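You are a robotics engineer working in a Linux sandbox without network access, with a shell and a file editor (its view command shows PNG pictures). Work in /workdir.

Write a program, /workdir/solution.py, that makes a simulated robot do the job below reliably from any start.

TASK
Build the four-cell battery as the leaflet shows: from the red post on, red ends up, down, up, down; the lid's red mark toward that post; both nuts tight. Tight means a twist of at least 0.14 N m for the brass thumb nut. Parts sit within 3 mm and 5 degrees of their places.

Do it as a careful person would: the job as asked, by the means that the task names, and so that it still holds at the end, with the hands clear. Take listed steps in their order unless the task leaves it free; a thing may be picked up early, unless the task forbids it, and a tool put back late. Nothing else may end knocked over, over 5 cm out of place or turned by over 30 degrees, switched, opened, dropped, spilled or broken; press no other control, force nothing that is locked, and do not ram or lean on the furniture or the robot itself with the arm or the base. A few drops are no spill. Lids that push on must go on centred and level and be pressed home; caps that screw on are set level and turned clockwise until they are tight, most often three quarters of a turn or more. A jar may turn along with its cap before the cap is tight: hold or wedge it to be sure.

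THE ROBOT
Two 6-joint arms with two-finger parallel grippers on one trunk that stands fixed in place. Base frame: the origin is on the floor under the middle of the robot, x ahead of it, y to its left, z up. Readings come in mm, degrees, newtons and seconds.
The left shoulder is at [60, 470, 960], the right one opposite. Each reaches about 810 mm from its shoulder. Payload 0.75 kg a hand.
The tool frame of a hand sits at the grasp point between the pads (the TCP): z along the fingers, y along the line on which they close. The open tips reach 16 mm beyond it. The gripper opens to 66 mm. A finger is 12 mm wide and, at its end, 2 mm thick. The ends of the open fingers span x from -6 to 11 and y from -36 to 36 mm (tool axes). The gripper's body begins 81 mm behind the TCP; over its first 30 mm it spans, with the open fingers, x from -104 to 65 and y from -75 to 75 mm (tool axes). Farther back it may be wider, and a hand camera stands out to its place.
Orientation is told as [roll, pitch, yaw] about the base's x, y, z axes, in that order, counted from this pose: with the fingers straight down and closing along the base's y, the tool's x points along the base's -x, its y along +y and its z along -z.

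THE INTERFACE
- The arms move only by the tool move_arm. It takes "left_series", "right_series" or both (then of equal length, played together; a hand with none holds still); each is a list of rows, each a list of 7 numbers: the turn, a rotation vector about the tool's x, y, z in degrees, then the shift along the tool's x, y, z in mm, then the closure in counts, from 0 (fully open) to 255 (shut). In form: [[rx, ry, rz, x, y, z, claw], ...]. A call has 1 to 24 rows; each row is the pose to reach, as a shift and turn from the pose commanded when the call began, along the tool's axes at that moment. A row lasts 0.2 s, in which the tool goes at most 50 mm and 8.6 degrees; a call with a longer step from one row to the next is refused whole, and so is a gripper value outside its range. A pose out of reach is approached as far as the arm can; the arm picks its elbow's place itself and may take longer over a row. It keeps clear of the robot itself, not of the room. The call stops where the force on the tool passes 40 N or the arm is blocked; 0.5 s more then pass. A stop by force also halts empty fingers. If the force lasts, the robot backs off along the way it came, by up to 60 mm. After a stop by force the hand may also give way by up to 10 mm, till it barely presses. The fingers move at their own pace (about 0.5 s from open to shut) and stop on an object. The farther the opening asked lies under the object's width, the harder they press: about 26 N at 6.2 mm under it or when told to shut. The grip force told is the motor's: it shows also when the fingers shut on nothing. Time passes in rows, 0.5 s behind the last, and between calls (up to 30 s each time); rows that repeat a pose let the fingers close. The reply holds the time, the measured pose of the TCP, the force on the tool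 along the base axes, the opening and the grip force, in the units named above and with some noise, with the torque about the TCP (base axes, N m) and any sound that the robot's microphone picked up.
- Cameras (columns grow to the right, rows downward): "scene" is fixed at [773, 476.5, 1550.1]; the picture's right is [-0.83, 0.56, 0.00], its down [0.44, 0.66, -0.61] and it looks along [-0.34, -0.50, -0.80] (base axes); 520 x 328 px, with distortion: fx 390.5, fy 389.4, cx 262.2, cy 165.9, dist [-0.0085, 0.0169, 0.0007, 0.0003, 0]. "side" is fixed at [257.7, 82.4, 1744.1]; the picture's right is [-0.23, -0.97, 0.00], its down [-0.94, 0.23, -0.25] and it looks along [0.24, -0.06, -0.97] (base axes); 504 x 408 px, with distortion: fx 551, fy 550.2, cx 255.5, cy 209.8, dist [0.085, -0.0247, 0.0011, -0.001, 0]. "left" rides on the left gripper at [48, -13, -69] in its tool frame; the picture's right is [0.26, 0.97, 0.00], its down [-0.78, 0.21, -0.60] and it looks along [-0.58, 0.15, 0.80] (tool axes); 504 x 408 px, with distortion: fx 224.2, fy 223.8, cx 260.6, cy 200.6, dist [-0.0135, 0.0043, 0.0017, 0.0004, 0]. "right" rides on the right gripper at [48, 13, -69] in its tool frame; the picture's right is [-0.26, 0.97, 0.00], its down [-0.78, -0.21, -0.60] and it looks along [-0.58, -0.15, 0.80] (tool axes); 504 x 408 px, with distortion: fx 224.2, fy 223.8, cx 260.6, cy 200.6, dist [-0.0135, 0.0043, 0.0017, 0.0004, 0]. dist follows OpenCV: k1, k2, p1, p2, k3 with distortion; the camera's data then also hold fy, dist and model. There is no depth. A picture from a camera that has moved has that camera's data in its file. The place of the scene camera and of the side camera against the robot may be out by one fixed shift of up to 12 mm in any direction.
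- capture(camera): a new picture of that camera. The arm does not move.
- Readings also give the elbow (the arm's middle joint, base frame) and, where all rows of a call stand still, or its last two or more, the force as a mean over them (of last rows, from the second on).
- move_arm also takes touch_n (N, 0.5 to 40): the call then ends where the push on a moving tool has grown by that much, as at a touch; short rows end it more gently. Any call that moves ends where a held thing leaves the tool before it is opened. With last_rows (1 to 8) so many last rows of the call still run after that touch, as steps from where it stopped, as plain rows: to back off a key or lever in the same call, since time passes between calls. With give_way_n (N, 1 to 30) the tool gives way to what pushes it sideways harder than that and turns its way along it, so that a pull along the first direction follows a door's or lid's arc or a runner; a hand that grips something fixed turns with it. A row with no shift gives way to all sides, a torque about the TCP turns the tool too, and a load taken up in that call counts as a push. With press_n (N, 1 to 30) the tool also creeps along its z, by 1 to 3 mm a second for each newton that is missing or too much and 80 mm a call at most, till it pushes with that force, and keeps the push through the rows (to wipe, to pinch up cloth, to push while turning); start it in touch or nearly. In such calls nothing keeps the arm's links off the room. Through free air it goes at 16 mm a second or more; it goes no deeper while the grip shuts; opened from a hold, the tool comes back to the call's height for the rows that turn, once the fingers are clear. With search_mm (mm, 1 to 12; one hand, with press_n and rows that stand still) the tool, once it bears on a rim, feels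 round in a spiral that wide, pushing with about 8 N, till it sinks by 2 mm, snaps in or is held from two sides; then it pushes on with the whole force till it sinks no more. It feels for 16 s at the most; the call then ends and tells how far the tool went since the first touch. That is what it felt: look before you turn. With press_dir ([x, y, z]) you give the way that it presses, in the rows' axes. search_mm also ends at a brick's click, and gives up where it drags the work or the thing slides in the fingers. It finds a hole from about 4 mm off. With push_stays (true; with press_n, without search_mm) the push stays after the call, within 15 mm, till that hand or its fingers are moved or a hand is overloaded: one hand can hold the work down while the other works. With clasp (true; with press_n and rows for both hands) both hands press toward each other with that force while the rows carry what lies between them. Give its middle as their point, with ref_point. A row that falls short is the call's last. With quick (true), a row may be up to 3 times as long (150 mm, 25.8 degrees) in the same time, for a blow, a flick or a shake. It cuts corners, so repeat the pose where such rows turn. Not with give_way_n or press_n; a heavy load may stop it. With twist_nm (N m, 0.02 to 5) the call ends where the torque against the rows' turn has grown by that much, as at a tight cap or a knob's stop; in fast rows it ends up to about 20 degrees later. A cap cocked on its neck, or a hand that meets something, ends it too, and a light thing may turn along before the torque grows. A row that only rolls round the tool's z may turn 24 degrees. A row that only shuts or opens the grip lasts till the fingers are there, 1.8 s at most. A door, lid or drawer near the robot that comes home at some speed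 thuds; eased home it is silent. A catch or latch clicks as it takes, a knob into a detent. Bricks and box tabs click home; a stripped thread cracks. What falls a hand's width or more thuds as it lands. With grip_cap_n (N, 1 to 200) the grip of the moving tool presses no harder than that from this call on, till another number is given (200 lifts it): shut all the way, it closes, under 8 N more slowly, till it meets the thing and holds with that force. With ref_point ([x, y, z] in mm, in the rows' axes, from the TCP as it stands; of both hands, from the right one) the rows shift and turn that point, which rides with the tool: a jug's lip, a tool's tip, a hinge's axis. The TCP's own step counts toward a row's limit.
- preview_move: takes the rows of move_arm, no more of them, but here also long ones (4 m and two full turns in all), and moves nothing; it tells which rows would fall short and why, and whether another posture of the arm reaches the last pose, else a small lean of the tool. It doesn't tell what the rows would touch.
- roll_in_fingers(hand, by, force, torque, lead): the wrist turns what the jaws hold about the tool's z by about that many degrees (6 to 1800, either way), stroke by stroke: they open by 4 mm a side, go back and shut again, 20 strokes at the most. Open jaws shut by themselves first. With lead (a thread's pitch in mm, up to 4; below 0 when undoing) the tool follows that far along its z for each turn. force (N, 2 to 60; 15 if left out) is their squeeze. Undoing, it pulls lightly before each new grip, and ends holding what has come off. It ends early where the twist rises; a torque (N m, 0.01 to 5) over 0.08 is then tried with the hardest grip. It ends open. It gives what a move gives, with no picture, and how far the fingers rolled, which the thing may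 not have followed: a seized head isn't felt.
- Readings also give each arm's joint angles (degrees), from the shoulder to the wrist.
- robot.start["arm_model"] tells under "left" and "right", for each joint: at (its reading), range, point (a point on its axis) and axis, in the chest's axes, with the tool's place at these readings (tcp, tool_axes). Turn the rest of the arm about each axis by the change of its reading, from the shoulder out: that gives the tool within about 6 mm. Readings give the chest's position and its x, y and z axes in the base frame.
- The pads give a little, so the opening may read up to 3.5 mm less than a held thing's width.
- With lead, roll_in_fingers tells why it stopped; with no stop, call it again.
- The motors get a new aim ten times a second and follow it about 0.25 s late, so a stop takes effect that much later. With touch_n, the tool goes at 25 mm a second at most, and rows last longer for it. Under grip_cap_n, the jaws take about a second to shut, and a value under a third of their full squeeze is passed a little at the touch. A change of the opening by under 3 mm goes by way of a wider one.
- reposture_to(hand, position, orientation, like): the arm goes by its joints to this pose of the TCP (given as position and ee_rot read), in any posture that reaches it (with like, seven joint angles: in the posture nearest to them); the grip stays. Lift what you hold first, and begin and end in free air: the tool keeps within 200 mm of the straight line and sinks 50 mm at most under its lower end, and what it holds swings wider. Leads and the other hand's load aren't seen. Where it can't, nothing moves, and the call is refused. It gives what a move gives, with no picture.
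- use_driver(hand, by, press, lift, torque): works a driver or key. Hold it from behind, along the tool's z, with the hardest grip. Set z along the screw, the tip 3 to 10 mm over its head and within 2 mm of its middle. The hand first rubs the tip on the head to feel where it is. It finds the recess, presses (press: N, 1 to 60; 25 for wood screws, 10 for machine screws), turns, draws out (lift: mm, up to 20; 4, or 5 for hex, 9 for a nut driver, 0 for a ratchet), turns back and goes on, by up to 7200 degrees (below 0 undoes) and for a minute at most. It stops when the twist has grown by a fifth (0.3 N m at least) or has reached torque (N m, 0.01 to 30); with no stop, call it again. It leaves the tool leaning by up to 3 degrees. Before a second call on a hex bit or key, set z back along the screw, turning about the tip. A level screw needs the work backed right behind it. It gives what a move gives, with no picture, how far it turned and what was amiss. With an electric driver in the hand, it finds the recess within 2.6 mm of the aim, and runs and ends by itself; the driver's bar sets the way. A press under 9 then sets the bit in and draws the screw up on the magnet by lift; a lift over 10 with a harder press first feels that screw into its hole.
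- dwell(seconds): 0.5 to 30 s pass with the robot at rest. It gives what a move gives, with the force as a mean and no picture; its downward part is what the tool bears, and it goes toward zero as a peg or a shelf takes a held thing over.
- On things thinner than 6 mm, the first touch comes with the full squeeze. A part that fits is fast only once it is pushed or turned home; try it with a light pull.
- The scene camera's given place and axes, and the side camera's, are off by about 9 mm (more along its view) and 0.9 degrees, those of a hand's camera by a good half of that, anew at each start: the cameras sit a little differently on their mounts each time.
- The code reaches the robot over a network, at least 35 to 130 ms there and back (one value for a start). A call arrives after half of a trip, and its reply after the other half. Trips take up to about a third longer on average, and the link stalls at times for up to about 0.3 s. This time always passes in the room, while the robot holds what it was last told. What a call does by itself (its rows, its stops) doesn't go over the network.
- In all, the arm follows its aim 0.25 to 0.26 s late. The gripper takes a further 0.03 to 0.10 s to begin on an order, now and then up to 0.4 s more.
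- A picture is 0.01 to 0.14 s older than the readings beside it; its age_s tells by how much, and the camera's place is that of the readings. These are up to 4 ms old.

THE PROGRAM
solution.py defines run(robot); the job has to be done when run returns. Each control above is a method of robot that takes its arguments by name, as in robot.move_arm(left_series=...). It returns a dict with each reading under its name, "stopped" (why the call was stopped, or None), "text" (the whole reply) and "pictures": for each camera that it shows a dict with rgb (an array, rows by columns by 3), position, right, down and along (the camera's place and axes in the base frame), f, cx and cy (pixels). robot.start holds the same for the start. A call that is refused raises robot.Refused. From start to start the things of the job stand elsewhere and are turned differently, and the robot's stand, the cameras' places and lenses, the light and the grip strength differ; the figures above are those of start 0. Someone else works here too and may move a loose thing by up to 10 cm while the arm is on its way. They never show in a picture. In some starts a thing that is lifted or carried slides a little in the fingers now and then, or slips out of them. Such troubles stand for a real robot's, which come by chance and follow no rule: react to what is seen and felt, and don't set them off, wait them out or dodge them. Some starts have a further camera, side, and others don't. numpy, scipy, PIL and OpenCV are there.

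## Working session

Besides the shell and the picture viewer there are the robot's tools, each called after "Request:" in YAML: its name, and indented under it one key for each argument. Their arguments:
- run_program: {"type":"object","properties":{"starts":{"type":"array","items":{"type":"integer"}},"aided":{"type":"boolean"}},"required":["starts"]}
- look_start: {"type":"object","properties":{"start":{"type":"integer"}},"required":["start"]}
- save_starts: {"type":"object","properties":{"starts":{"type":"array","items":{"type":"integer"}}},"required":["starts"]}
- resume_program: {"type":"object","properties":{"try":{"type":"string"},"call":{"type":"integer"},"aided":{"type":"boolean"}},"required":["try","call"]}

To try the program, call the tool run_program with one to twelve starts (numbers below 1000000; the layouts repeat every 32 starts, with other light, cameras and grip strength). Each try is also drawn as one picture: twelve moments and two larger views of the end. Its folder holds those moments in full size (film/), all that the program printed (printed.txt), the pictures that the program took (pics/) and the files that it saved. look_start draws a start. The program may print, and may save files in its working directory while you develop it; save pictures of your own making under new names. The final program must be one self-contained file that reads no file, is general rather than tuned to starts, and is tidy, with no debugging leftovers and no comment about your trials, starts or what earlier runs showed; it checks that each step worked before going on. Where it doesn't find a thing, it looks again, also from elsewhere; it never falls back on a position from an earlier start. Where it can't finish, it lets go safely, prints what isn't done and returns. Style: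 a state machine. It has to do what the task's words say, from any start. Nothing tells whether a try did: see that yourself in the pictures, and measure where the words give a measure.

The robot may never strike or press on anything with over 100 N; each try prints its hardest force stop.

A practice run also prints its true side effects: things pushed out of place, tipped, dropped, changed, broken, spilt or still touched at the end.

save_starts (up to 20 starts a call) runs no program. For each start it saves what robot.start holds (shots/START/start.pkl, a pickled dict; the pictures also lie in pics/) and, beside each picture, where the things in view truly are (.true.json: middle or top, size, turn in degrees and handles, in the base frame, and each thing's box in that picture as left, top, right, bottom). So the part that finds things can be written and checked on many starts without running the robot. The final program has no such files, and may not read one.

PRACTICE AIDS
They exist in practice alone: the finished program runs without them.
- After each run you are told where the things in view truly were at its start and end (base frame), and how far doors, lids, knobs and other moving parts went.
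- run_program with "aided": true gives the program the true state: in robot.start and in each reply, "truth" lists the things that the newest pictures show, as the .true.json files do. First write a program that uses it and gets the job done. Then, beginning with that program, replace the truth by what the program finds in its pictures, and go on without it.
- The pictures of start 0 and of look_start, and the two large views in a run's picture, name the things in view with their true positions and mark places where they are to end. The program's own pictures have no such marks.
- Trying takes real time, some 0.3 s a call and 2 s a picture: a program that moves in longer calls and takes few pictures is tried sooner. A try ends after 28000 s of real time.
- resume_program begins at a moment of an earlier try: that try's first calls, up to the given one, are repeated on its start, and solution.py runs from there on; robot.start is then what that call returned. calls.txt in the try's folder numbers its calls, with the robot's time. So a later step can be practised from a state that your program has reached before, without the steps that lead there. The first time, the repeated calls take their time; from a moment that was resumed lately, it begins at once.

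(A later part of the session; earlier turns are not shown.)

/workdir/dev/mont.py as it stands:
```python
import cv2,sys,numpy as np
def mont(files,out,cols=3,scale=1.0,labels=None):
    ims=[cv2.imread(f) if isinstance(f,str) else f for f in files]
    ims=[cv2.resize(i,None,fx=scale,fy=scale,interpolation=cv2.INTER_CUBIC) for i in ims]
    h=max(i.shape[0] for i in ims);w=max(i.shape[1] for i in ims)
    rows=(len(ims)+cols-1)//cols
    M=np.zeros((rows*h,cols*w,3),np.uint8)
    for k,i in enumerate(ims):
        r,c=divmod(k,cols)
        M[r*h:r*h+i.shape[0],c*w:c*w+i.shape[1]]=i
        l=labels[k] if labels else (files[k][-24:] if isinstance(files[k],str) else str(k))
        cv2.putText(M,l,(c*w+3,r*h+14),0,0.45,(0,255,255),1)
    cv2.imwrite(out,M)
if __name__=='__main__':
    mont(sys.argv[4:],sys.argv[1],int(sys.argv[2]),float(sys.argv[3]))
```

View /workdir/pics/a.png

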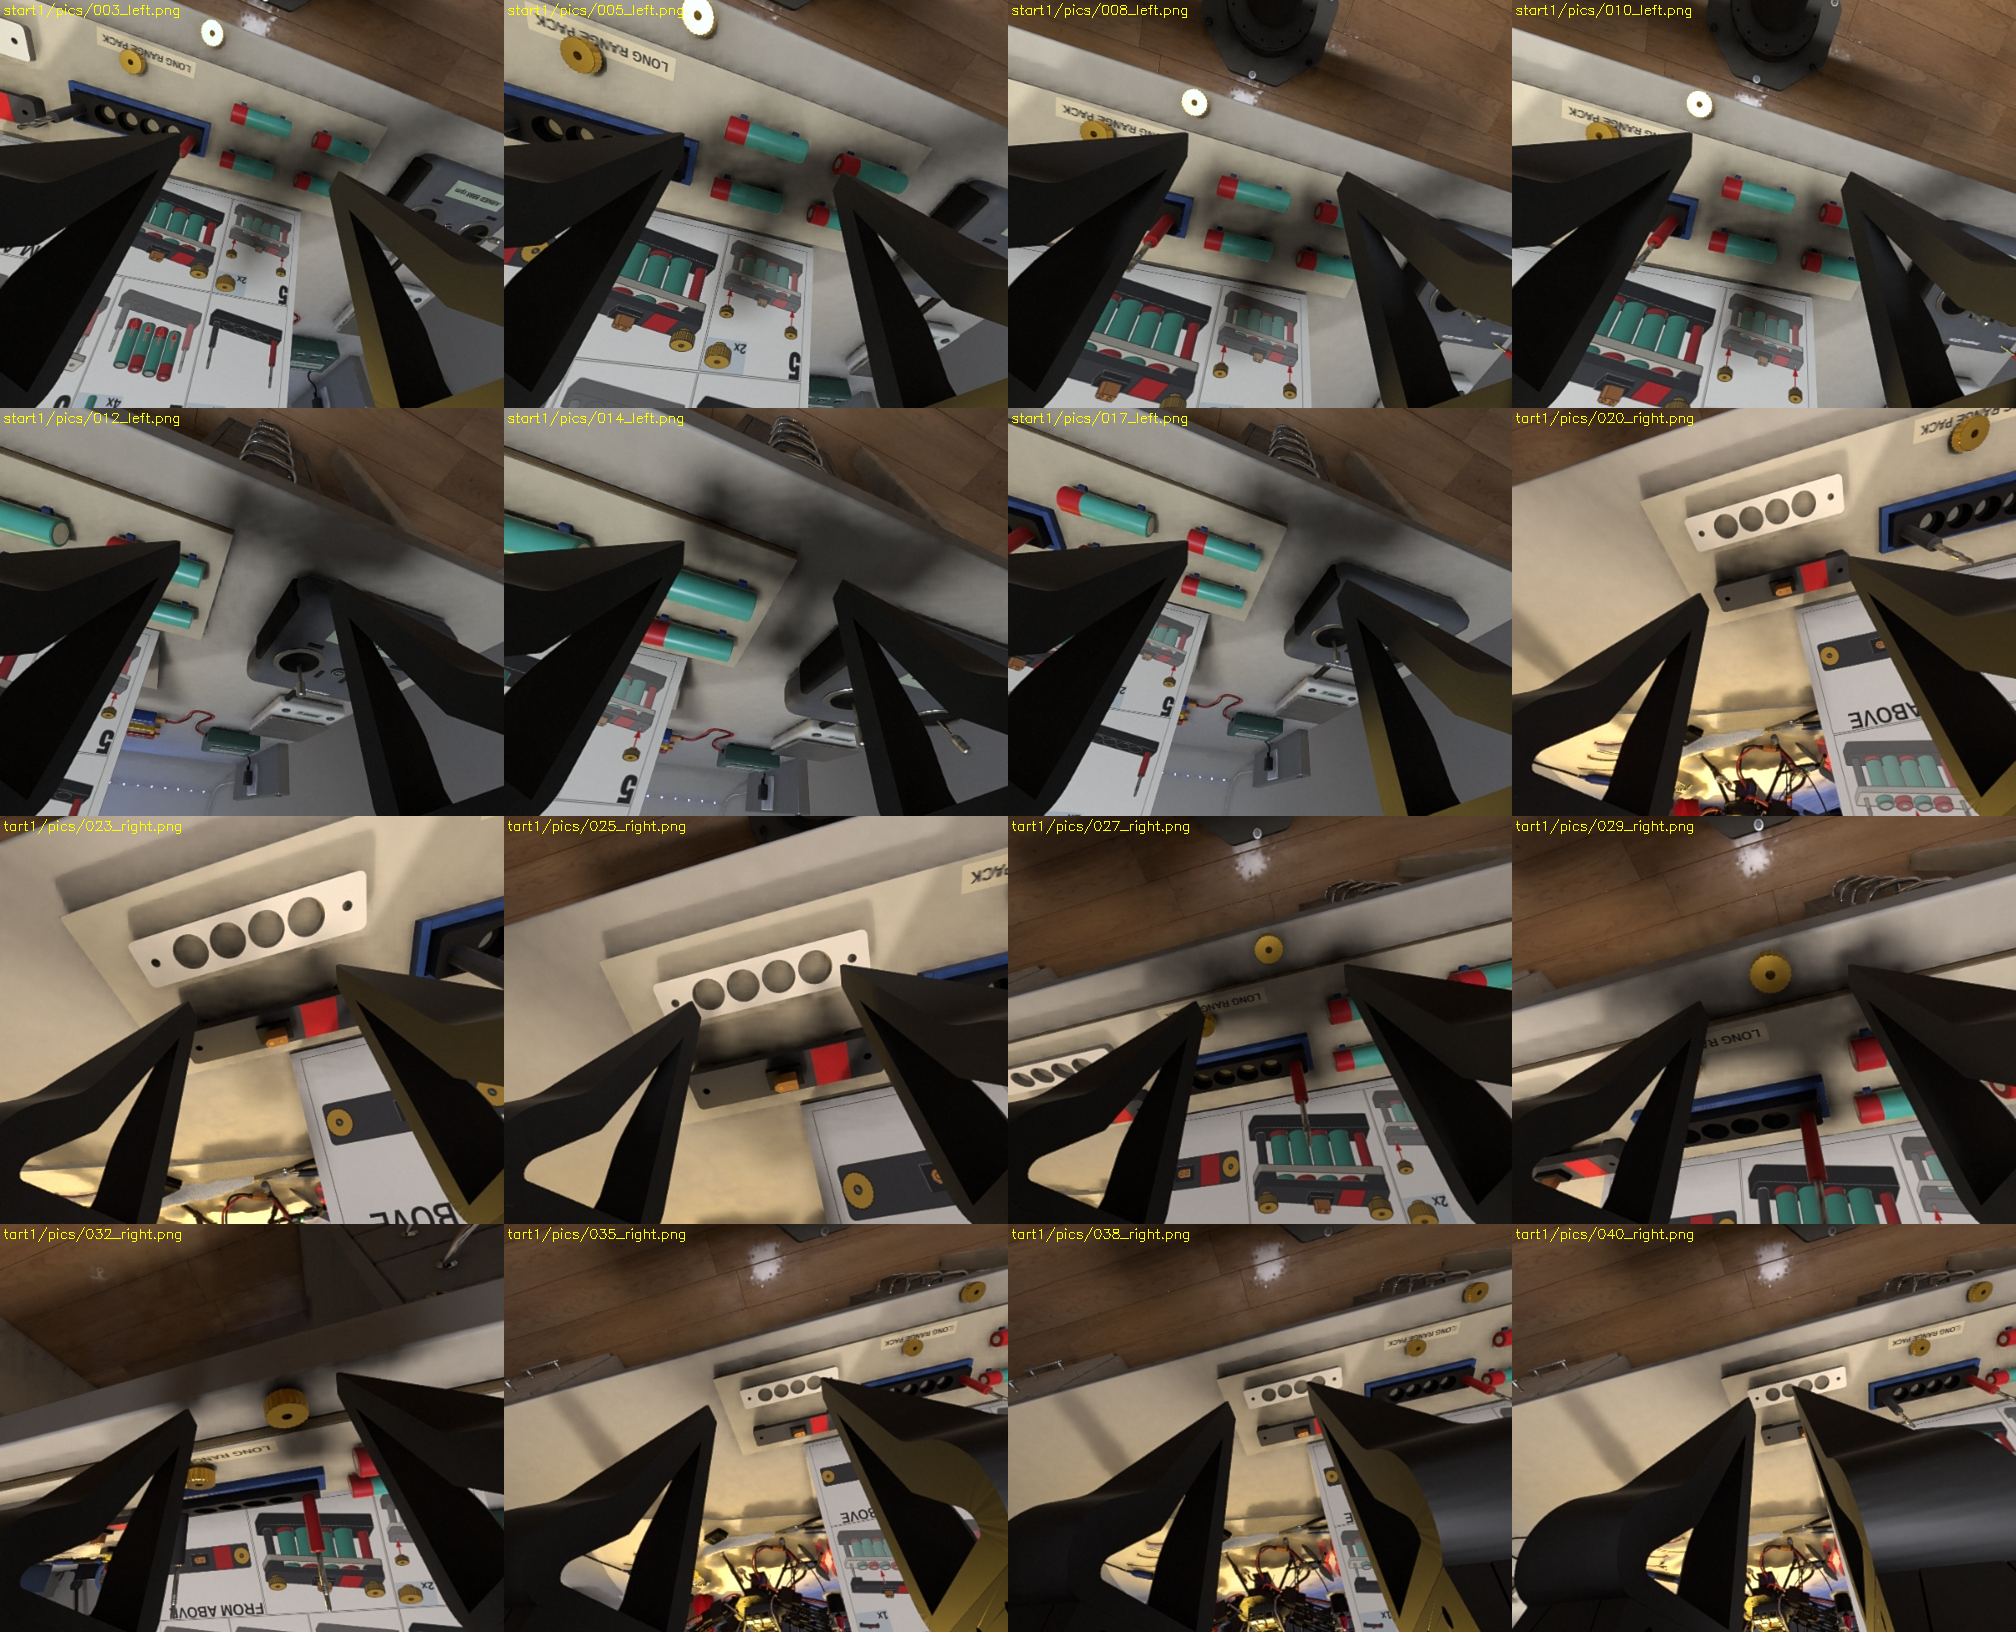

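```bash
cd /workdir; cat > dev/kin.py <<'E'
import numpy as np
from scipy.spatial.transform import Rotation as Rot
R0=np.diag([-1.,1,-1])
def rpy2R(r): return Rot.from_euler('xyz',r,degrees=True).as_matrix()@R0
def R2rpy(R): return Rot.from_matrix(R@R0).as_euler('xyz',degrees=True)
def rv(R): return np.degrees(Rot.from_matrix(R).as_rotvec())
def Rv(v): return Rot.from_rotvec(np.radians(v)).as_matrix()
E
python3 - <<'E'
import pickle,sys,numpy as np
sys.path.insert(0,'dev')
from kin import *
np.set_printoptions(precision=2,suppress=True,linewidth=150)
for s in (0,1,5):
  st=pickle.load(open(f'shots/{s}/start.pkl','rb'))
  for h in ('left','right'):
    m=st['arm_model'][h]
    P=np.array(m['point']);A=np.array(m['axis']);q=np.array(m['at'])
    tcp=np.array(m['tcp']);Rt=np.array(m['tool_axes']).T
    # undo joints from tip to base
    P=P.copy();A=A.copy()
    for j in range(7):
        if j==2: continue
        R=Rv(-q[j]*A[j]/np.linalg.norm(A[j]))
        for k in range(j+1,7):
            P[k]=P[j]+R@(P[k]-P[j]);A[k]=R@A[k]
        tcp=P[j]+R@(tcp-P[j]);Rt=R@Rt
    print(s,h,P[[0,1,3,4,5,6]].tolist().__repr__()[:0],P[[0,1,3,4,5,6]].ravel(),A[[0,1,3,4,5,6]].ravel(),tcp,Rt.ravel())
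E
python3 - <<'E'
import cv2,sys
sys.path.insert(0,'/workdir/dev')
from mont import mont
d='/workdir/runs/003_start1/pics/'
a=cv2.imread(d+'005_left.png')
mont([a[200:408,20:320],cv2.imread(d+'020_right.png')[40:240,204:504],cv2.imread(d+'025_right.png')[100:300,120:420],cv2.imread(d+'032_right.png')[130:408,150:450][:208]],'/workdir/pics/a.png',2,2.5)
E
```

```text
0 left  [ 60.   470.   -48.    60.   470.     0.   119.59 470.02 300.   119.62 469.99 500.03 119.59 469.98 600.03 119.65 469.97 704.75] [ 0.  0. -1.  0.  1.  0.  0.  1.  0. -0.  0. -1.  0.  1.  0. -0.  0. -1.] [119.61 469.93 799.76] [ 1.  0. -0. -0.  1. -0.  0.  0.  1.]
0 right  [  60.   -470.    -48.1    60.   -470.      0.    119.57 -469.97  299.96  119.48 -469.99  499.98  119.55 -470.04  599.9   119.51 -470.09  704.61] [ 0.  0.  1. -0.  1.  0. -0.  1.  0.  0. -0.  1. -0.  1.  0.  0. -0.  1.] [ 119.46 -470.07  799.62] [ 1. -0. -0.  0.  1. -0.  0.  0.  1.]
1 left  [ 60.   470.   -48.    60.   470.    -0.   119.51 469.99 299.99 119.47 469.99 500.01 119.5  470.02 600.07 119.52 470.03 704.79] [ 0.  0. -1.  0.  1.  0.  0.  1. -0.  0.  0. -1. -0.  1. -0.  0.  0. -1.] [119.45 470.05 799.8 ] [ 1.  0. -0. -0.  1. -0.  0. -0.  1.]
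1 right  [  60.   -470.    -48.     60.   -470.     -0.    119.56 -470.02  299.98  119.54 -469.96  499.99  119.54 -469.96  599.95  119.46 -470.    704.77] [ 0.  0.  1. -0.  1.  0. -0.  1. -0.  0.  0.  1. -0.  1.  0.  0.  0.  1.] [ 119.39 -469.98  799.68] [ 1. -0. -0.  0.  1.  0.  0. -0.  1.]
5 left  [ 60.   470.   -48.    60.   470.     0.   119.57 470.   299.98 119.52 469.97 499.95 119.5  470.   599.96 119.54 469.96 704.77] [ 0.  0. -1. -0.  1.  0. -0.  1. -0.  0.  0. -1. -0.  1.  0.  0.  0. -1.] [119.45 469.91 799.68] [ 1.  0. -0. -0.  1. -0.  0.  0.  1.]
5 right  [  60.   -470.    -48.1    60.   -470.      0.    119.56 -469.97  300.01  119.64 -470.01  499.97  119.56 -469.96  599.99  119.59 -469.97  704.81] [ 0.  0.  1.  0.  1.  0.  0.  1.  0.  0. -0.  1. -0.  1. -0.  0. -0.  1.] [ 119.43 -470.01  799.72] [ 1. -0. -0.  0.  1. -0.  0.  0.  1.]
```

View /workdir/pics/a.png

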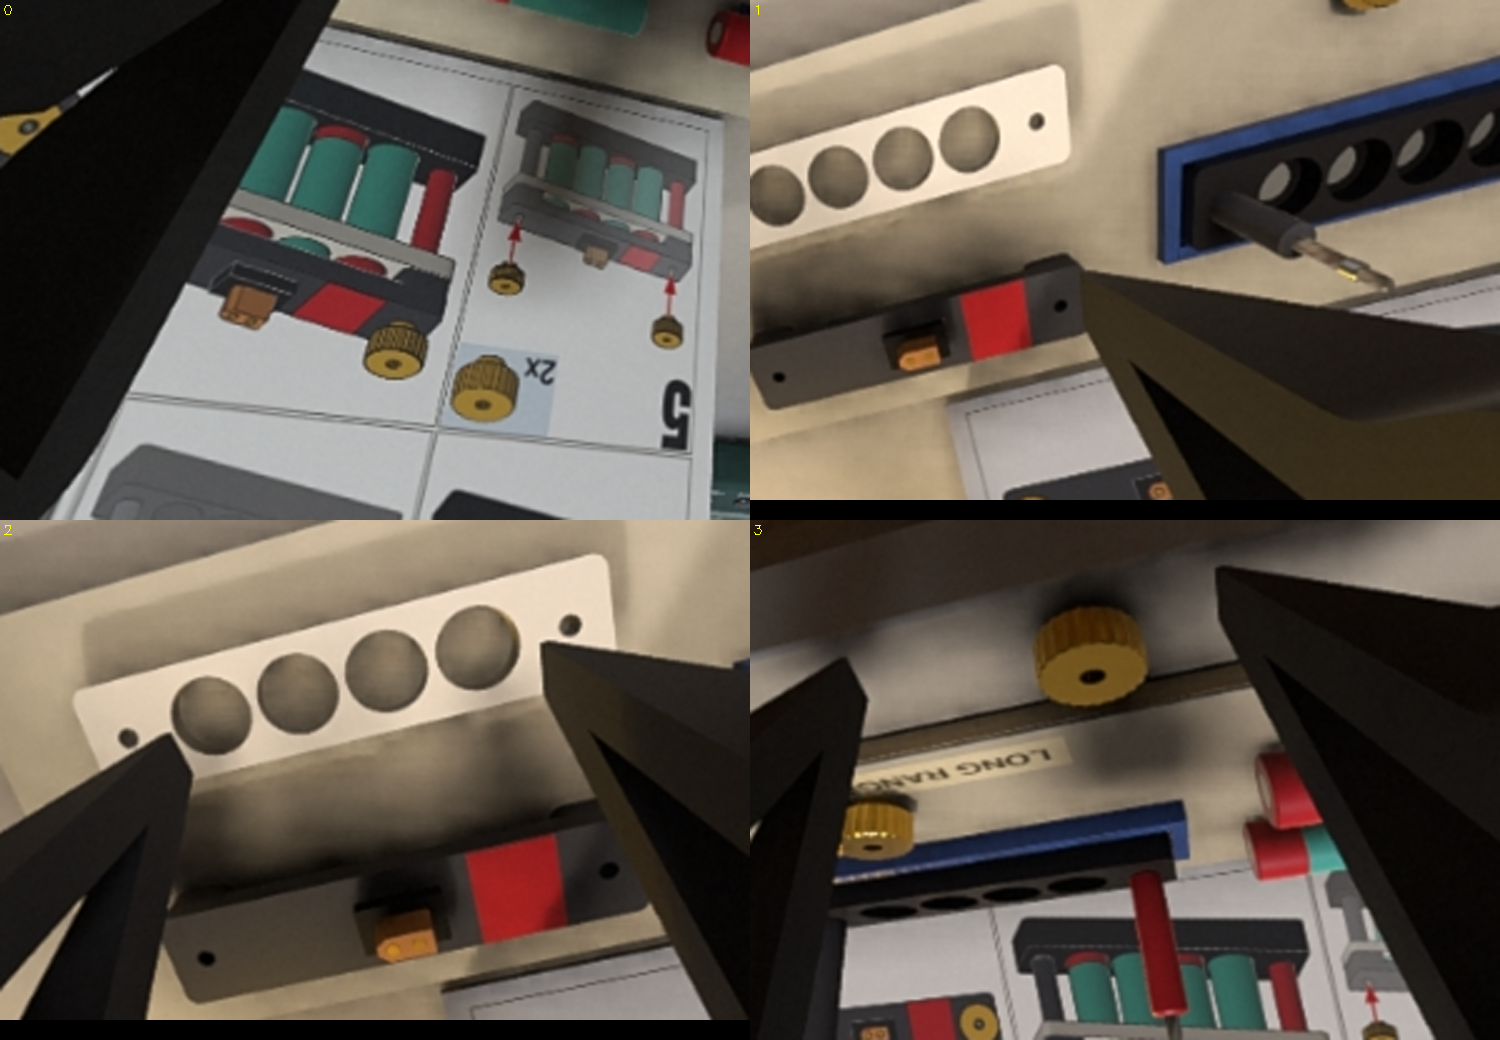

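```bash
cd /workdir; cat > dev/kin.py <<'E'
import numpy as np, cv2, json, pickle, time
from scipy.spatial.transform import Rotation as Rot
R0=np.diag([-1.,1,-1])
def rpy2R(r): return Rot.from_euler('xyz',r,degrees=True).as_matrix()@R0
def R2rpy(R): return Rot.from_matrix(R@R0).as_euler('xyz',degrees=True)
def rv(R): return np.degrees(Rot.from_matrix(R).as_rotvec())
def Rv(v): return Rot.from_rotvec(np.radians(v)).as_matrix()
def Ry(a):
    c,s=np.cos(np.radians(a)),np.sin(np.radians(a));return np.array([[c,0,s],[0,1,0],[-s,0,c]])
def Rz(a):
    c,s=np.cos(np.radians(a)),np.sin(np.radians(a));return np.array([[c,-s,0],[s,c,0],[0,0,1]])
SG={'left':-1,'right':1}
SH={'left':np.array([60,470,960.]),'right':np.array([60,-470,960.])}
LO=np.array([-175,-104,2,-175,-105,-175.]);HI=np.array([175,70,178,175,126,175.])
def fk(h,q,full=False):
    s=SG[h];A=Rz(s*q[0]);B=A@Ry(q[1]);e=SH[h]+B@[59.55,0,300];C=B@Ry(q[2]);w=e+C@[0,0,300.]
    D=C@Rz(s*q[3]);E=D@Ry(q[4]);R=E@Rz(s*q[5]);p=w+R[:,2]*199.7
    if full: return p,R,np.array([SH[h],SH[h],e,w,w,w]),np.array([[0,0,s],A[:,1],B[:,1],s*C[:,2],D[:,1],s*E[:,2]])
    return p,R
def jac(h,q):
    p,R,P,A=fk(h,q,True)
    return np.vstack([np.cross(A,p-P).T,A.T])
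def ik(h,p,R):
    s=SG[h];w=p-199.7*R[:,2]-SH[h];a=np.hypot(59.55,300);off=np.degrees(np.arctan2(59.55,300))
    r=np.hypot(w[0],w[1]);d=np.hypot(r,w[2]);c=(d*d-a*a-300**2)/(2*a*300)
    if abs(c)>1: return None
    b=np.arccos(c);q2=np.degrees(b)+off
    q1=np.degrees(np.arctan2(r,w[2])-np.arctan2(300*np.sin(b),a+300*np.cos(b)))-off
    q0=np.degrees(np.arctan2(w[1],w[0]));M=(Rz(q0)@Ry(q1+q2)).T@R
    q4=np.degrees(np.arccos(np.clip(M[2,2],-1,1)));q3=np.degrees(np.arctan2(M[1,2],M[0,2]));q5=np.degrees(np.arctan2(M[2,1],-M[2,0]))
    q=np.array([s*q0,q1,q2,s*q3,q4,s*q5])
    return q
def ok(q,m=4): return q is not None and np.all(q>LO+m) and np.all(q<HI-m) and q[2]>20
def toolR(az,tilt,roll=0):
    # wrist leans toward azimuth az (deg), camera on the low side when roll=0
    return Rz(az-180)@Ry(-tilt)@R0@Rz(roll)
class Arm:
    def __init__(s,robot,h,log=None):
        s.r=robot;s.h=h;s.last=robot.start;s.log=log if log is not None else []
        s.cp=np.array(s.last[h+'_position']);s.cR=rpy2R(s.last[h+'_ee_rot']);s.claw=0
    @property
    def p(s): return np.array(s.last[s.h+'_position'])
    @property
    def R(s): return rpy2R(s.last[s.h+'_ee_rot'])
    def poses(s,L,**kw):
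        for i in range(0,len(L),24):
            C=L[i:i+24]
            rows=[[float(x) for x in (*rv(s.cR.T@R),*(s.cR.T@(p-s.cp)),s.claw)] for p,R in C]
            s.last=s.r.move_arm(**{s.h+'_series':rows},**kw)
            s.cp,s.cR=C[-1]
            s.log.append(dict(kind='move',h=s.h,cp=s.cp,cR=s.cR,kw=kw,n=len(C),r=dict(s.last)))
            if s.last['stopped']: break
        return s.last
    def goq(s,q,hold=0,step=35,ang=7,**kw):
        q0=ik(s.h,s.cp,s.cR);n=1
        while True:
            L=[fk(s.h,q0+(q-q0)*i/n) for i in range(n+1)]
            if all(np.linalg.norm(a[0]-b[0])<step and np.linalg.norm(rv(a[1].T@b[1]))<ang for a,b in zip(L,L[1:])): break
            n+=1
        return s.poses(L[1:]+[L[-1]]*hold,**kw)
    def go(s,p,R,step=35,ang=7,hold=0,**kw):
        p=np.array(p,float);d=p-s.cp;w=rv(s.cR.T@R)
        n=max(1,int(np.ceil(max(np.linalg.norm(d)/step,np.linalg.norm(w)/ang))))
        L=[(s.cp+d*(i+1)/n,s.cR@Rv(w*(i+1)/n)) for i in range(n)]
        return s.poses(L+[L[-1]]*hold,**kw)
    def snap(s,cam=None):
        r=s.r.capture(camera=cam or s.h);s.log.append(dict(kind='pic',h=s.h,cp=s.cp,cR=s.cR,r=dict(r),prev=dict(s.last)));return r
    def rep(s,tag=''):
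        print(tag,s.h,'t',s.last['time'],'err',np.round(s.p-s.cp,1),np.round(rv(s.R@s.cR.T),1),'F',s.last[s.h+'_force'],s.last['stopped'])
def truth(st,name): return [t for t in st['truth'] if t['name']==name]
E
cat dev/kin.py > solution.py; cat >> solution.py <<'E'
def run(robot):
    st=robot.start;log=[]
    H=np.array(truth(st,'cell holder')[0]['centre']);H[2]=759
    rng=np.random.default_rng(int(H[0]+H[1]))
    A={h:Arm(robot,h,log) for h in SG}
    park={h:ik(h,np.array([280,-SG[h]*400,1020.]),toolR(180,0)) for h in SG}
    for h in SG: A[h].goq(park[h])
    for h in SG:
        a=A[h];n=0
        while n<16:
            p=H+[rng.uniform(-120,-30),rng.uniform(-70,70),rng.uniform(115,190)]
            d=SH[h]-p
            R=toolR(np.degrees(np.arctan2(d[1],d[0]))+rng.uniform(-60,60),rng.uniform(0,45),rng.uniform(-25,25))
            q=ik(h,p,R)
            if not ok(q) or q[4]<20: continue
            c=p+R@[48,0,-69];v=H-c;v/=np.linalg.norm(v);v=R.T@v
            if v@[-.58,0,.8]<.72 or v[0]<-.5: continue
            a.goq(q,hold=1);a.snap();n+=1
            if n%4==0:
                for k in range(12):
                    q=q+rng.normal(size=6)*[.3,.3,.5,1,1,1]*rng.choice([.3,1,2])
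                    a.goq(q,hold=rng.choice([0,0,3]))
                a.goq(q,hold=3);a.snap()
        a.goq(park[h])
    pickle.dump(log,open('log.pkl','wb'))
E
python3 - <<'E'
import sys;sys.path.insert(0,'/workdir/dev')
from kin import *
st=pickle.load(open('/workdir/shots/0/start.pkl','rb'))
for h in SG:
    q=np.delete(st[h+'_joint angles'],2);print(fk(h,q)[0],st[h+'_position'],ik(h,np.array(st[h+'_position']),rpy2R(st[h+'_ee_rot'])),q)
print(toolR(180,30),toolR(90,30))
E
```

```text
[381.24794698 168.80034176 975.67092024] [381.2, 168.7, 975.5] [ 4.31848004e+01  1.78052010e+01  8.22251590e+01 -3.52843185e-02
  8.09589654e+01  4.29863698e+01] [43.2 17.8 82.2 -0.1 81.  43. ]
[ 384.05913594 -160.92652115  975.57268936] [384.1, -160.6, 975.7] [43.61882706 19.21339145 80.05449422  0.11770842 81.58444049 43.29767975] [43.6 19.2 80.1  0.1 81.6 43.3]
[[-0.8660254  0.         0.5      ]
 [ 0.         1.         0.       ]
 [-0.5        0.        -0.8660254]] [[-5.30287619e-17  1.00000000e+00  3.06161700e-17]
 [ 8.66025404e-01  6.12323400e-17 -5.00000000e-01]
 [-5.00000000e-01  0.00000000e+00 -8.66025404e-01]]
```

Request:
run_program:
  starts: [7,4]
  aided: true

```text
start 7: the program ran to its end; ended at 206 s after 180 calls; force stops 0; side effects: none; picture: runs/004_start7/film.png
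truly, at the start (base frame, mm): teal cell middle [490.0, 250.0, 769.0], turned 0.0 degrees; teal cell middle [490.0, 145.0, 769.0], turned 0.0 degrees; teal cell middle [550.0, 250.0, 769.0], turned 0.0 degrees; teal cell middle [550.0, 145.0, 769.0], turned 0.0 degrees; white spacer middle [488.0, -199.0, 763.0], turned 113.0 degrees; grey contact lid middle [560.0, -175.0, 774.0], turned -90.0 degrees; brass thumb nut middle [422.0, -133.0, 757.0], turned -89.0 degrees; brass thumb nut middle [491.0, 10.0, 766.0], turned 76.0 degrees; roll stick middle [545.0, 402.0, 816.0], turned to -0.0 degrees (shut -25.0, open 25.0); radio transmitter middle [568.0, 450.0, 771.0], turned -90.0 degrees; cell holder middle [535.0, 10.0, 807.0], turned -90.0 degrees; cream pack board middle [525.0, 10.0, 758.0], turned -90.0 degrees; arming switch middle [600.0, 518.0, 806.0], turned to -25.0 degrees (shut -25.0, open 25.0); cell leaflet middle [705.0, 40.0, 883.0], turned -90.0 degrees
truly, at the end (base frame, mm): teal cell middle [490.0, 250.0, 769.0], turned 0.0 degrees; teal cell middle [490.0, 145.0, 769.0], turned 0.0 degrees; teal cell middle [550.0, 250.0, 769.0], turned 0.0 degrees; teal cell middle [550.0, 145.0, 769.0], turned 0.0 degrees; white spacer middle [488.0, -199.0, 763.0], turned 113.0 degrees; grey contact lid middle [560.0, -175.0, 774.0], turned -90.0 degrees; brass thumb nut middle [422.0, -133.0, 757.0], turned -89.0 degrees; brass thumb nut middle [491.0, 10.0, 766.0], turned 76.0 degrees; roll stick middle [545.0, 402.0, 816.0], turned to -0.0 degrees (shut -25.0, open 25.0); throttle stick middle [533.0, 498.0, 813.0], turned to -25.0 degrees (shut -25.0, open 25.0); radio transmitter middle [568.0, 450.0, 771.0], turned -90.0 degrees; arming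 switch middle [600.0, 518.0, 806.0], turned to -25.0 degrees (shut -25.0, open 25.0)
truly, parts that move: roll stick turns from -25 (shut) to 25 (open) degrees: -0 at the start, -0 to -0 on the way, -0 at the end; arming switch turns from -25 (shut) to 25 (open) degrees: -25 at the start, -25 to -25 on the way, -25 at the end; motor bell turns from 0 (shut) to 360 (open) degrees: 0 at the start, 0 to 0 on the way, 0 at the end; top parts cabinet drawer slides from 0 (shut) to 315 (open) mm: 0 at the start, 0 to 0 on the way, 0 at the end; transmitter power button slides from 0 (shut) to 2 (open) mm: -0 at the start, -0 to -0 on the way, -0 at the end; pliers handle turns from 0 (shut) to 35 (open) degrees: 0 at the start, 0 to 0 on the way, 0 at the end; throttle stick turns from -25 (shut) to 25 (open) degrees: -25 at the start, -25 to -25 on the way, -25 at the end

start 4: the program ran to its end; ended at 204 s after 180 calls; force stops 0; side effects: none; picture: runs/004_start4/film.png
truly, at the start (base frame, mm): teal cell middle [440.0, 200.0, 769.0], turned 0.0 degrees; teal cell middle [440.0, 95.0, 769.0], turned 0.0 degrees; teal cell middle [500.0, 200.0, 769.0], turned 0.0 degrees; teal cell middle [500.0, 95.0, 769.0], turned 0.0 degrees; white spacer middle [440.0, -225.0, 763.0], turned -90.0 degrees; grey contact lid middle [539.0, -313.0, 770.0], turned -93.0 degrees; brass thumb nut middle [530.0, -154.0, 766.0], turned 163.0 degrees; brass thumb nut middle [388.0, -184.0, 757.0], turned 62.0 degrees; cell holder middle [485.0, -40.0, 807.0], turned -90.0 degrees; cream pack board middle [475.0, -40.0, 758.0], turned -90.0 degrees; roll stick middle [495.0, 352.0, 816.0], turned to -0.0 degrees (shut -25.0, open 25.0); cell leaflet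 middle [655.0, -10.0, 883.0], turned -90.0 degrees; transmitter power button middle [495.0, 400.0, 792.0], slid to -0.0 (shut 0.0, open 2.0); radio transmitter middle [517.0, 400.0, 771.0], turned -90.0 degrees
truly, at the end (base frame, mm): teal cell middle [440.0, 200.0, 769.0], turned 0.0 degrees; teal cell middle [440.0, 95.0, 769.0], turned 0.0 degrees; teal cell middle [500.0, 200.0, 769.0], turned 0.0 degrees; teal cell middle [500.0, 95.0, 769.0], turned 0.0 degrees; white spacer middle [440.0, -225.0, 763.0], turned -90.0 degrees; grey contact lid middle [539.0, -313.0, 770.0], turned -93.0 degrees; brass thumb nut middle [530.0, -154.0, 766.0], turned 163.0 degrees; brass thumb nut middle [388.0, -184.0, 757.0], turned 62.0 degrees; roll stick middle [495.0, 352.0, 816.0], turned to -0.0 degrees (shut -25.0, open 25.0); transmitter power button middle [495.0, 400.0, 792.0], slid to -0.0 (shut 0.0, open 2.0); radio transmitter middle [517.0, 400.0, 771.0], turned -90.0 degrees
truly, parts that move: roll stick turns from -25 (shut) to 25 (open) degrees: -0 at the start, -0 to -0 on the way, -0 at the end; transmitter power button slides from 0 (shut) to 2 (open) mm: -0 at the start, -0 to -0 on the way, -0 at the end; motor bell turns from 0 (shut) to 360 (open) degrees: 0 at the start, 0 to 0 on the way, 0 at the end; pliers handle turns from 0 (shut) to 35 (open) degrees: 0 at the start, 0 to 0 on the way, 0 at the end; throttle stick turns from -25 (shut) to 25 (open) degrees: -25 at the start, -25 to -25 on the way, -25 at the end; arming switch turns from -25 (shut) to 25 (open) degrees: -25 at the start, -25 to -25 on the way, -25 at the end
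```

```bash
ls /workdir/runs
```

```text
003_start1
004_start4
004_start7
```

```bash
cd /workdir; cat > dev/fr.py <<'E'
import sys;sys.path.insert(0,'/workdir/dev')
from kin import *
np.set_printoptions(precision=2,suppress=True,linewidth=170)
def plot(panels,out,cols=3,W=420,Hh=260):
    ims=[]
    for title,series in panels:
        im=np.full((Hh,W,3),255,np.uint8)
        X=np.concatenate([s[0] for s in series]);Y=np.concatenate([s[1] for s in series])
        x0,x1,y0,y1=X.min(),X.max()+1e-9,Y.min(),Y.max()+1e-9
        f=lambda x,y:(int(10+(x-x0)/(x1-x0)*(W-20)),int(Hh-10-(y-y0)/(y1-y0)*(Hh-35)))
        cv2.line(im,f(x0,0),f(x1,0),(200,200,200));cv2.line(im,f(0,y0),f(0,y1),(200,200,200))
        for s,c in zip(series,[(255,0,0),(0,0,255),(0,160,0),(0,0,0),(200,0,200),(0,200,200)]):
            for x,y in zip(*s[:2]): cv2.circle(im,f(x,y),2,c,-1)
        cv2.putText(im,f'{title} x[{x0:.2f},{x1:.2f}] y[{y0:.2f},{y1:.2f}]',(4,14),0,.42,(0,0,0));ims.append(im)
    while len(ims)%cols: ims.append(ims[0]*0)
    cv2.imwrite(out,np.vstack([np.hstack(ims[i:i+cols]) for i in range(0,len(ims),cols)]))
if __name__=='__main__':
  D={}
  for run in ('004_start7','004_start4'):
    log=pickle.load(open(f'runs/{run}/log.pkl','rb'))
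    for h in SG:
        M=[e for e in log if e['kind']=='move' and e['h']==h]
        qc=np.array([ik(h,e['cp'],e['cR']) for e in M]);q=np.array([ik(h,np.array(e['r'][h+'_position']),rpy2R(e['r'][h+'_ee_rot'])) for e in M])
        D[run,h]=(qc,q,M)
  P=[]
  for j in range(6):
    P.append((f'j{j} dq vs qc-q',[(np.clip(np.diff(q[:,j]),-1.5,1.5),(qc-q)[1:,j]) for qc,q,M in D.values()]))
  plot(P,'pics/a.png',W=600,Hh=380)
  qc,q,M=D['004_start7','right']
  for i in range(4,19):
    e=M[i];J=jac('right',q[i]);w=np.r_[e['r']['right_force'],np.array(e['r']['right_wrist_torque'])*1000]
    print(e['n'],qc[i]-q[i],q[i]-q[i-1],J.T@w/1000)
E
python3 dev/fr.py
```

```text
7 [ 0.07 -0.31  0.51 -0.64 -0.42  0.61] [  7.26  -0.19  13.56 -30.61 -22.44  43.59] [ 0.35 -1.06 -1.85 -0.18 -1.15  0.02]
1 [-0.15 -0.43  0.61 -0.35 -0.86  0.11] [-0.02 -0.08  0.16  0.18 -0.71 -0.24] [-0.21  0.25  0.96  0.04  0.8  -0.01]
4 [-0.08 -0.73  0.97 -0.45 -0.71  0.18] [ 0.03  0.12 -0.05  0.02 -0.36  0.28] [ 0.66 -0.26 -1.16  0.05 -0.9   0.04]
1 [ 0.11 -0.62  1.12 -0.3  -1.    0.48] [ 0.26  0.    0.66  2.1  -3.19  1.59] [ 0.07 -0.82 -1.21 -0.21 -0.63 -0.05]
1 [-0.19 -0.73  0.74 -0.67 -0.63  0.37] [ 0.01 -0.08  0.57 -0.49 -1.09 -0.4 ] [ 0.25 -0.11 -0.68  0.03 -0.49  0.04]
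1 [-0.15 -1.33  0.64 -0.76 -0.51  0.32] [-0.25  0.01 -0.01 -0.81 -0.74 -0.16] [ 0.08 -0.1  -1.27 -0.08 -0.97  0.02]
1 [-0.23 -1.29  0.82 -0.58 -1.12  0.25] [-0.33 -0.03 -0.43 -1.17 -0.33 -0.49] [-0.31  0.46  0.9   0.13  0.65  0.02]
1 [-0.12 -1.27  0.92 -0.72 -0.74  0.75] [-0.23  0.01 -0.24  0.1  -0.51 -0.12] [ 0.44  0.62 -0.1   0.03 -0.29 -0.04]
1 [ 0.03 -1.19  1.16 -0.21 -0.79  0.41] [-0.01  0.06 -0.13 -0.11 -0.12  0.5 ] [ 0.21 -0.09 -0.58 -0.08 -0.48 -0.03]
1 [ 0.14 -1.66  0.72 -0.08 -0.34 -0.21] [ 0.22 -0.04  0.86  0.47 -0.21 -1.28] [ 0.82  0.06 -2.   -0.08 -1.69  0.02]
1 [ 0.14 -1.55  0.71 -0.48 -0.47  0.05] [ 0.11 -0.02  0.03 -1.99  0.09 -1.84] [ 0.45  0.11 -1.44 -0.02 -1.21  0.06]
1 [ 0.14 -1.92  0.19 -0.29 -0.8  -0.06] [ 0.01 -0.06 -0.02 -1.43 -2.55 -1.63] [-0.18  1.72  0.58  0.08 -0.05  0.  ]
4 [ 0.1  -1.77  0.55 -0.42 -0.42  0.26] [ 0.01 -0.1   0.14 -0.23 -0.53 -0.06] [ 0.23  1.07 -0.67  0.04 -0.9   0.05]
4 [ 0.1  -1.74  0.59 -0.46 -0.48  0.32] [ 0.   -0.03 -0.04  0.04  0.06 -0.05] [ 0.71  0.75 -0.63  0.15 -0.83  0.07]
11 [-0.15  0.01  0.21 -0.28 -0.37  0.55] [ -0.06   4.69 -13.92  14.78  29.56  48.25] [-0.4   1.29  2.39  0.1   1.91 -0.02]
```

View /workdir/pics/a.png

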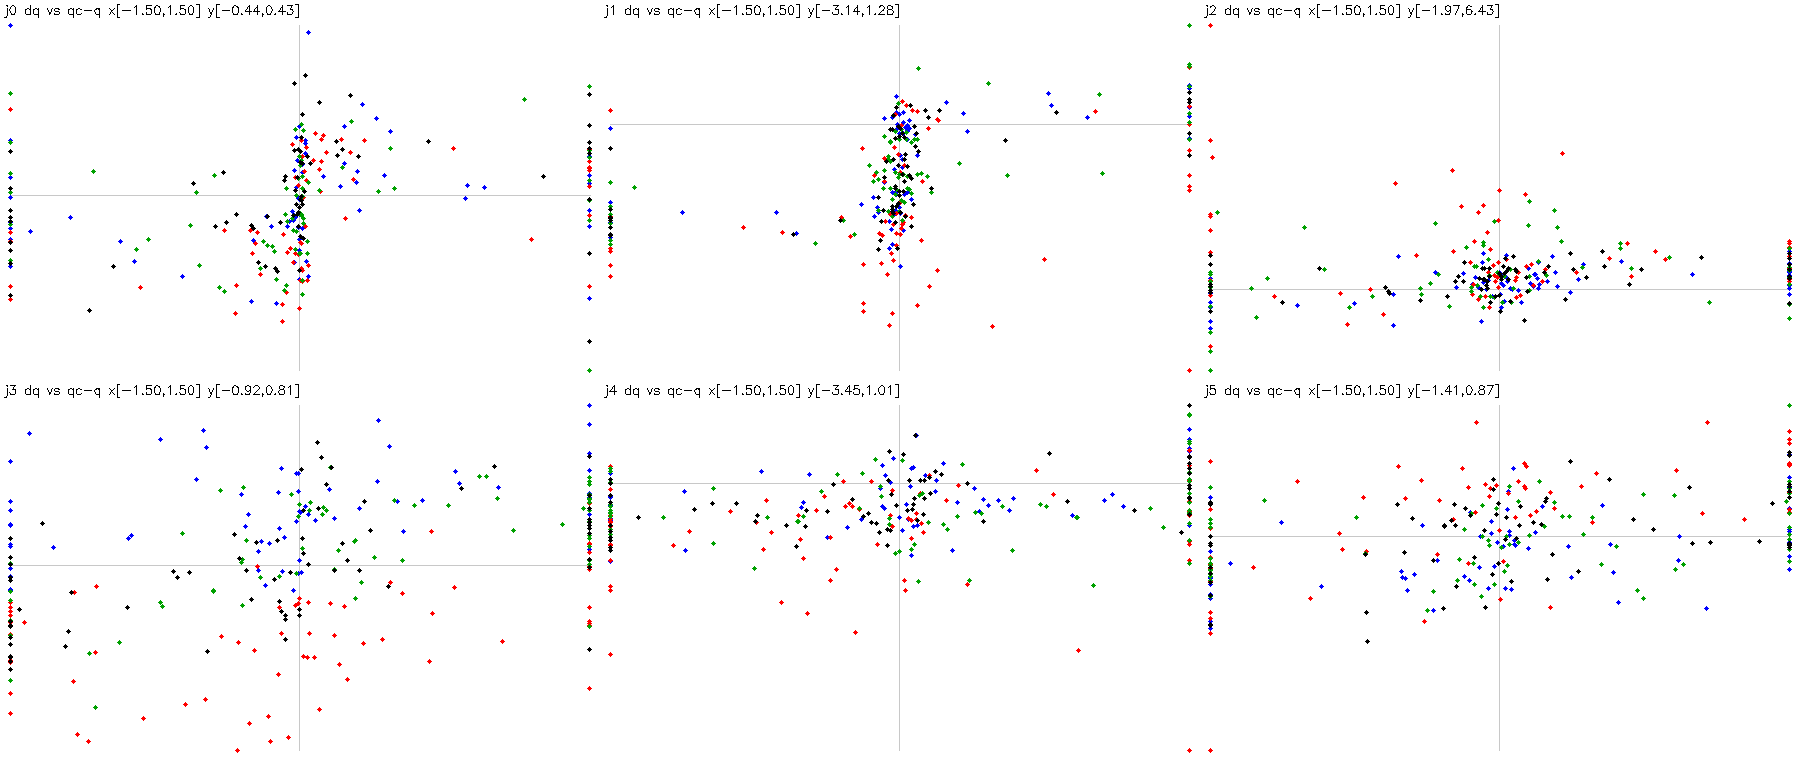

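```bash
cd /workdir; cat dev/kin.py > solution.py; cat >> solution.py <<'E'
def run(robot):
    st=robot.start;log=[]
    H=np.array(truth(st,'cell holder')[0]['centre']);H[2]=759
    A={h:Arm(robot,h,log) for h in SG}
    h='right';a=A[h]
    p=H+[-40,-60,130];d=SH[h]-p
    q=ik(h,p,toolR(np.degrees(np.arctan2(d[1],d[0]))+20,35))
    a.goq(q,hold=1)
    def mark(n): log.append(dict(kind='mark',name=n))
    mark('still')
    for k in range(8): a.goq(q)
    mark('ramp')
    st_=np.array([.06,.2,.2,.2,.2,.2])
    for sgn,n in ((-1,15),(1,20),(-1,20),(1,15)):
        for k in range(n):
            q=q+sgn*st_;a.goq(q)
    for j in (0,2,3,4):
        mark(f'j{j}')
        for sgn,n in ((-1,8),(1,12),(-1,4)):
            for k in range(n):
                q=q+sgn*st_*(np.arange(6)==j);a.goq(q)
    mark('preview')
    print(robot.preview_move(right_series=[[0,0,0,0,0,300,0]])['text'])
    print(robot.dwell(seconds=1)['text'][:1200])
    pickle.dump(log,open('log.pkl','wb'))
E
```

```text
(no output)
```

Request:
run_program:
  starts: [7]
  aided: true

```text
start 7: the program ran to its end; ended at 151 s after 177 calls; force stops 0; side effects: none; picture: runs/005_start7/film.png
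truly, at the start (base frame, mm): teal cell middle [490.0, 250.0, 769.0], turned 0.0 degrees; teal cell middle [490.0, 145.0, 769.0], turned 0.0 degrees; teal cell middle [550.0, 250.0, 769.0], turned 0.0 degrees; teal cell middle [550.0, 145.0, 769.0], turned 0.0 degrees; white spacer middle [488.0, -199.0, 763.0], turned 113.0 degrees; grey contact lid middle [560.0, -175.0, 774.0], turned -90.0 degrees; brass thumb nut middle [422.0, -133.0, 757.0], turned -89.0 degrees; brass thumb nut middle [491.0, 10.0, 766.0], turned 76.0 degrees; roll stick middle [545.0, 402.0, 816.0], turned to -0.0 degrees (shut -25.0, open 25.0); radio transmitter middle [568.0, 450.0, 771.0], turned -90.0 degrees; cell holder middle [535.0, 10.0, 807.0], turned -90.0 degrees; cream pack board middle [525.0, 10.0, 758.0], turned -90.0 degrees; arming switch middle [600.0, 518.0, 806.0], turned to -25.0 degrees (shut -25.0, open 25.0); cell leaflet middle [705.0, 40.0, 883.0], turned -90.0 degrees
truly, at the end (base frame, mm): teal cell middle [490.0, 250.0, 769.0], turned 0.0 degrees; teal cell middle [490.0, 145.0, 769.0], turned 0.0 degrees; teal cell middle [550.0, 250.0, 769.0], turned 0.0 degrees; teal cell middle [550.0, 145.0, 769.0], turned 0.0 degrees; white spacer middle [488.0, -199.0, 763.0], turned 113.0 degrees; grey contact lid middle [560.0, -175.0, 774.0], turned -90.0 degrees; brass thumb nut middle [422.0, -133.0, 757.0], turned -89.0 degrees; brass thumb nut middle [491.0, 10.0, 766.0], turned 76.0 degrees; cell holder middle [535.0, 10.0, 807.0], turned -90.0 degrees; cream pack board middle [525.0, 10.0, 758.0], turned -90.0 degrees; cell leaflet middle [705.0, 40.0, 883.0], turned -90.0 degrees; roll stick middle [545.0, 402.0, 816.0], turned to -0.0 degrees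 (shut -25.0, open 25.0); motor bell middle [836.0, -180.0, 925.0], turned to 0.0 degrees (shut 0.0, open 360.0); red propeller nut middle [836.0, -180.0, 947.0], turned -90.0 degrees; throttle stick middle [533.0, 498.0, 813.0], turned to -25.0 degrees (shut -25.0, open 25.0); radio transmitter middle [568.0, 450.0, 771.0], turned -90.0 degrees
truly, parts that move: roll stick turns from -25 (shut) to 25 (open) degrees: -0 at the start, -0 to -0 on the way, -0 at the end; arming switch turns from -25 (shut) to 25 (open) degrees: -25 at the start, -25 to -25 on the way, -25 at the end; motor bell turns from 0 (shut) to 360 (open) degrees: 0 at the start, 0 to 0 on the way, 0 at the end; throttle stick turns from -25 (shut) to 25 (open) degrees: -25 at the start, -25 to -25 on the way, -25 at the end
right hand would fall short: row 1 (row 1: joint 2 at its end (1 is at the shoulder); short by 131.0 mm and 0.0 degrees; no clear posture reaches the last pose from here)
time: 150.5
left_position: [378.3, 243.6, 1054.7]
left_ee_rot: [0.6, 0.8, -0.2]
left_force: [-0.3, 0.9, 0.8]
left_mean force: [0.14, -0.03, -0.07]
left_wrist_torque: [0.01, 0.0, 0.0]
left_opening: 66.0
left_gripper_force: 0.0
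left_joint angles: [35.4, 6.7, 0.0, 82.6, 0.1, 91.7, 35.1]
left_elbow: [137.0, 415.0, 1251.0]
right_position: [493.1, -49.4, 886.9]
right_ee_rot: [0.8, -34.6, 63.7]
right_force: [0.5, 1.2, 1.2]
right_mean force: [0.82, 0.4, 0.36]
right_wrist_torque: [-0.04, 0.14, 0.07]
right_opening: 66.0
right_gripper_force: 0.1
right_joint angles: [39.5, 35.7, 0.0, 77.4, 23.7, 37.5, -39.6]
right_elbow: [232.1, -327.8, 1168.9]
chest position: [0.0, -0.0, 960.1]
chest axes: [[1.0, 0.0, 0.0], [0.0, 1.0, 0.0], [0.0, 0.0, 1.0]]
```

```bash
cd /workdir; cat > dev/fr2.py <<'E'
from fr import *
import glob
log=pickle.load(open(sorted(glob.glob('runs/*'))[-1]+'/log.pkl','rb'));h='right'
M=[e for e in log if e['kind']=='move']
qc=np.array([ik(h,e['cp'],e['cR']) for e in M]);q=np.array([ik(h,np.array(e['r'][h+'_position']),rpy2R(e['r'][h+'_ee_rot'])) for e in M])
qj=np.array([np.delete(e['r'][h+'_joint angles'],2) for e in M])
t=np.arange(len(M))
plot([(f'j{j}',[(t,qc[:,j]-qc[0,j]),(t,q[:,j]-qc[0,j]),(t,qj[:,j]-qc[0,j])]) for j in range(6)],'pics/a.png',cols=2,W=800,Hh=330)
E
python3 dev/fr2.py
```

```text
(no output)
```

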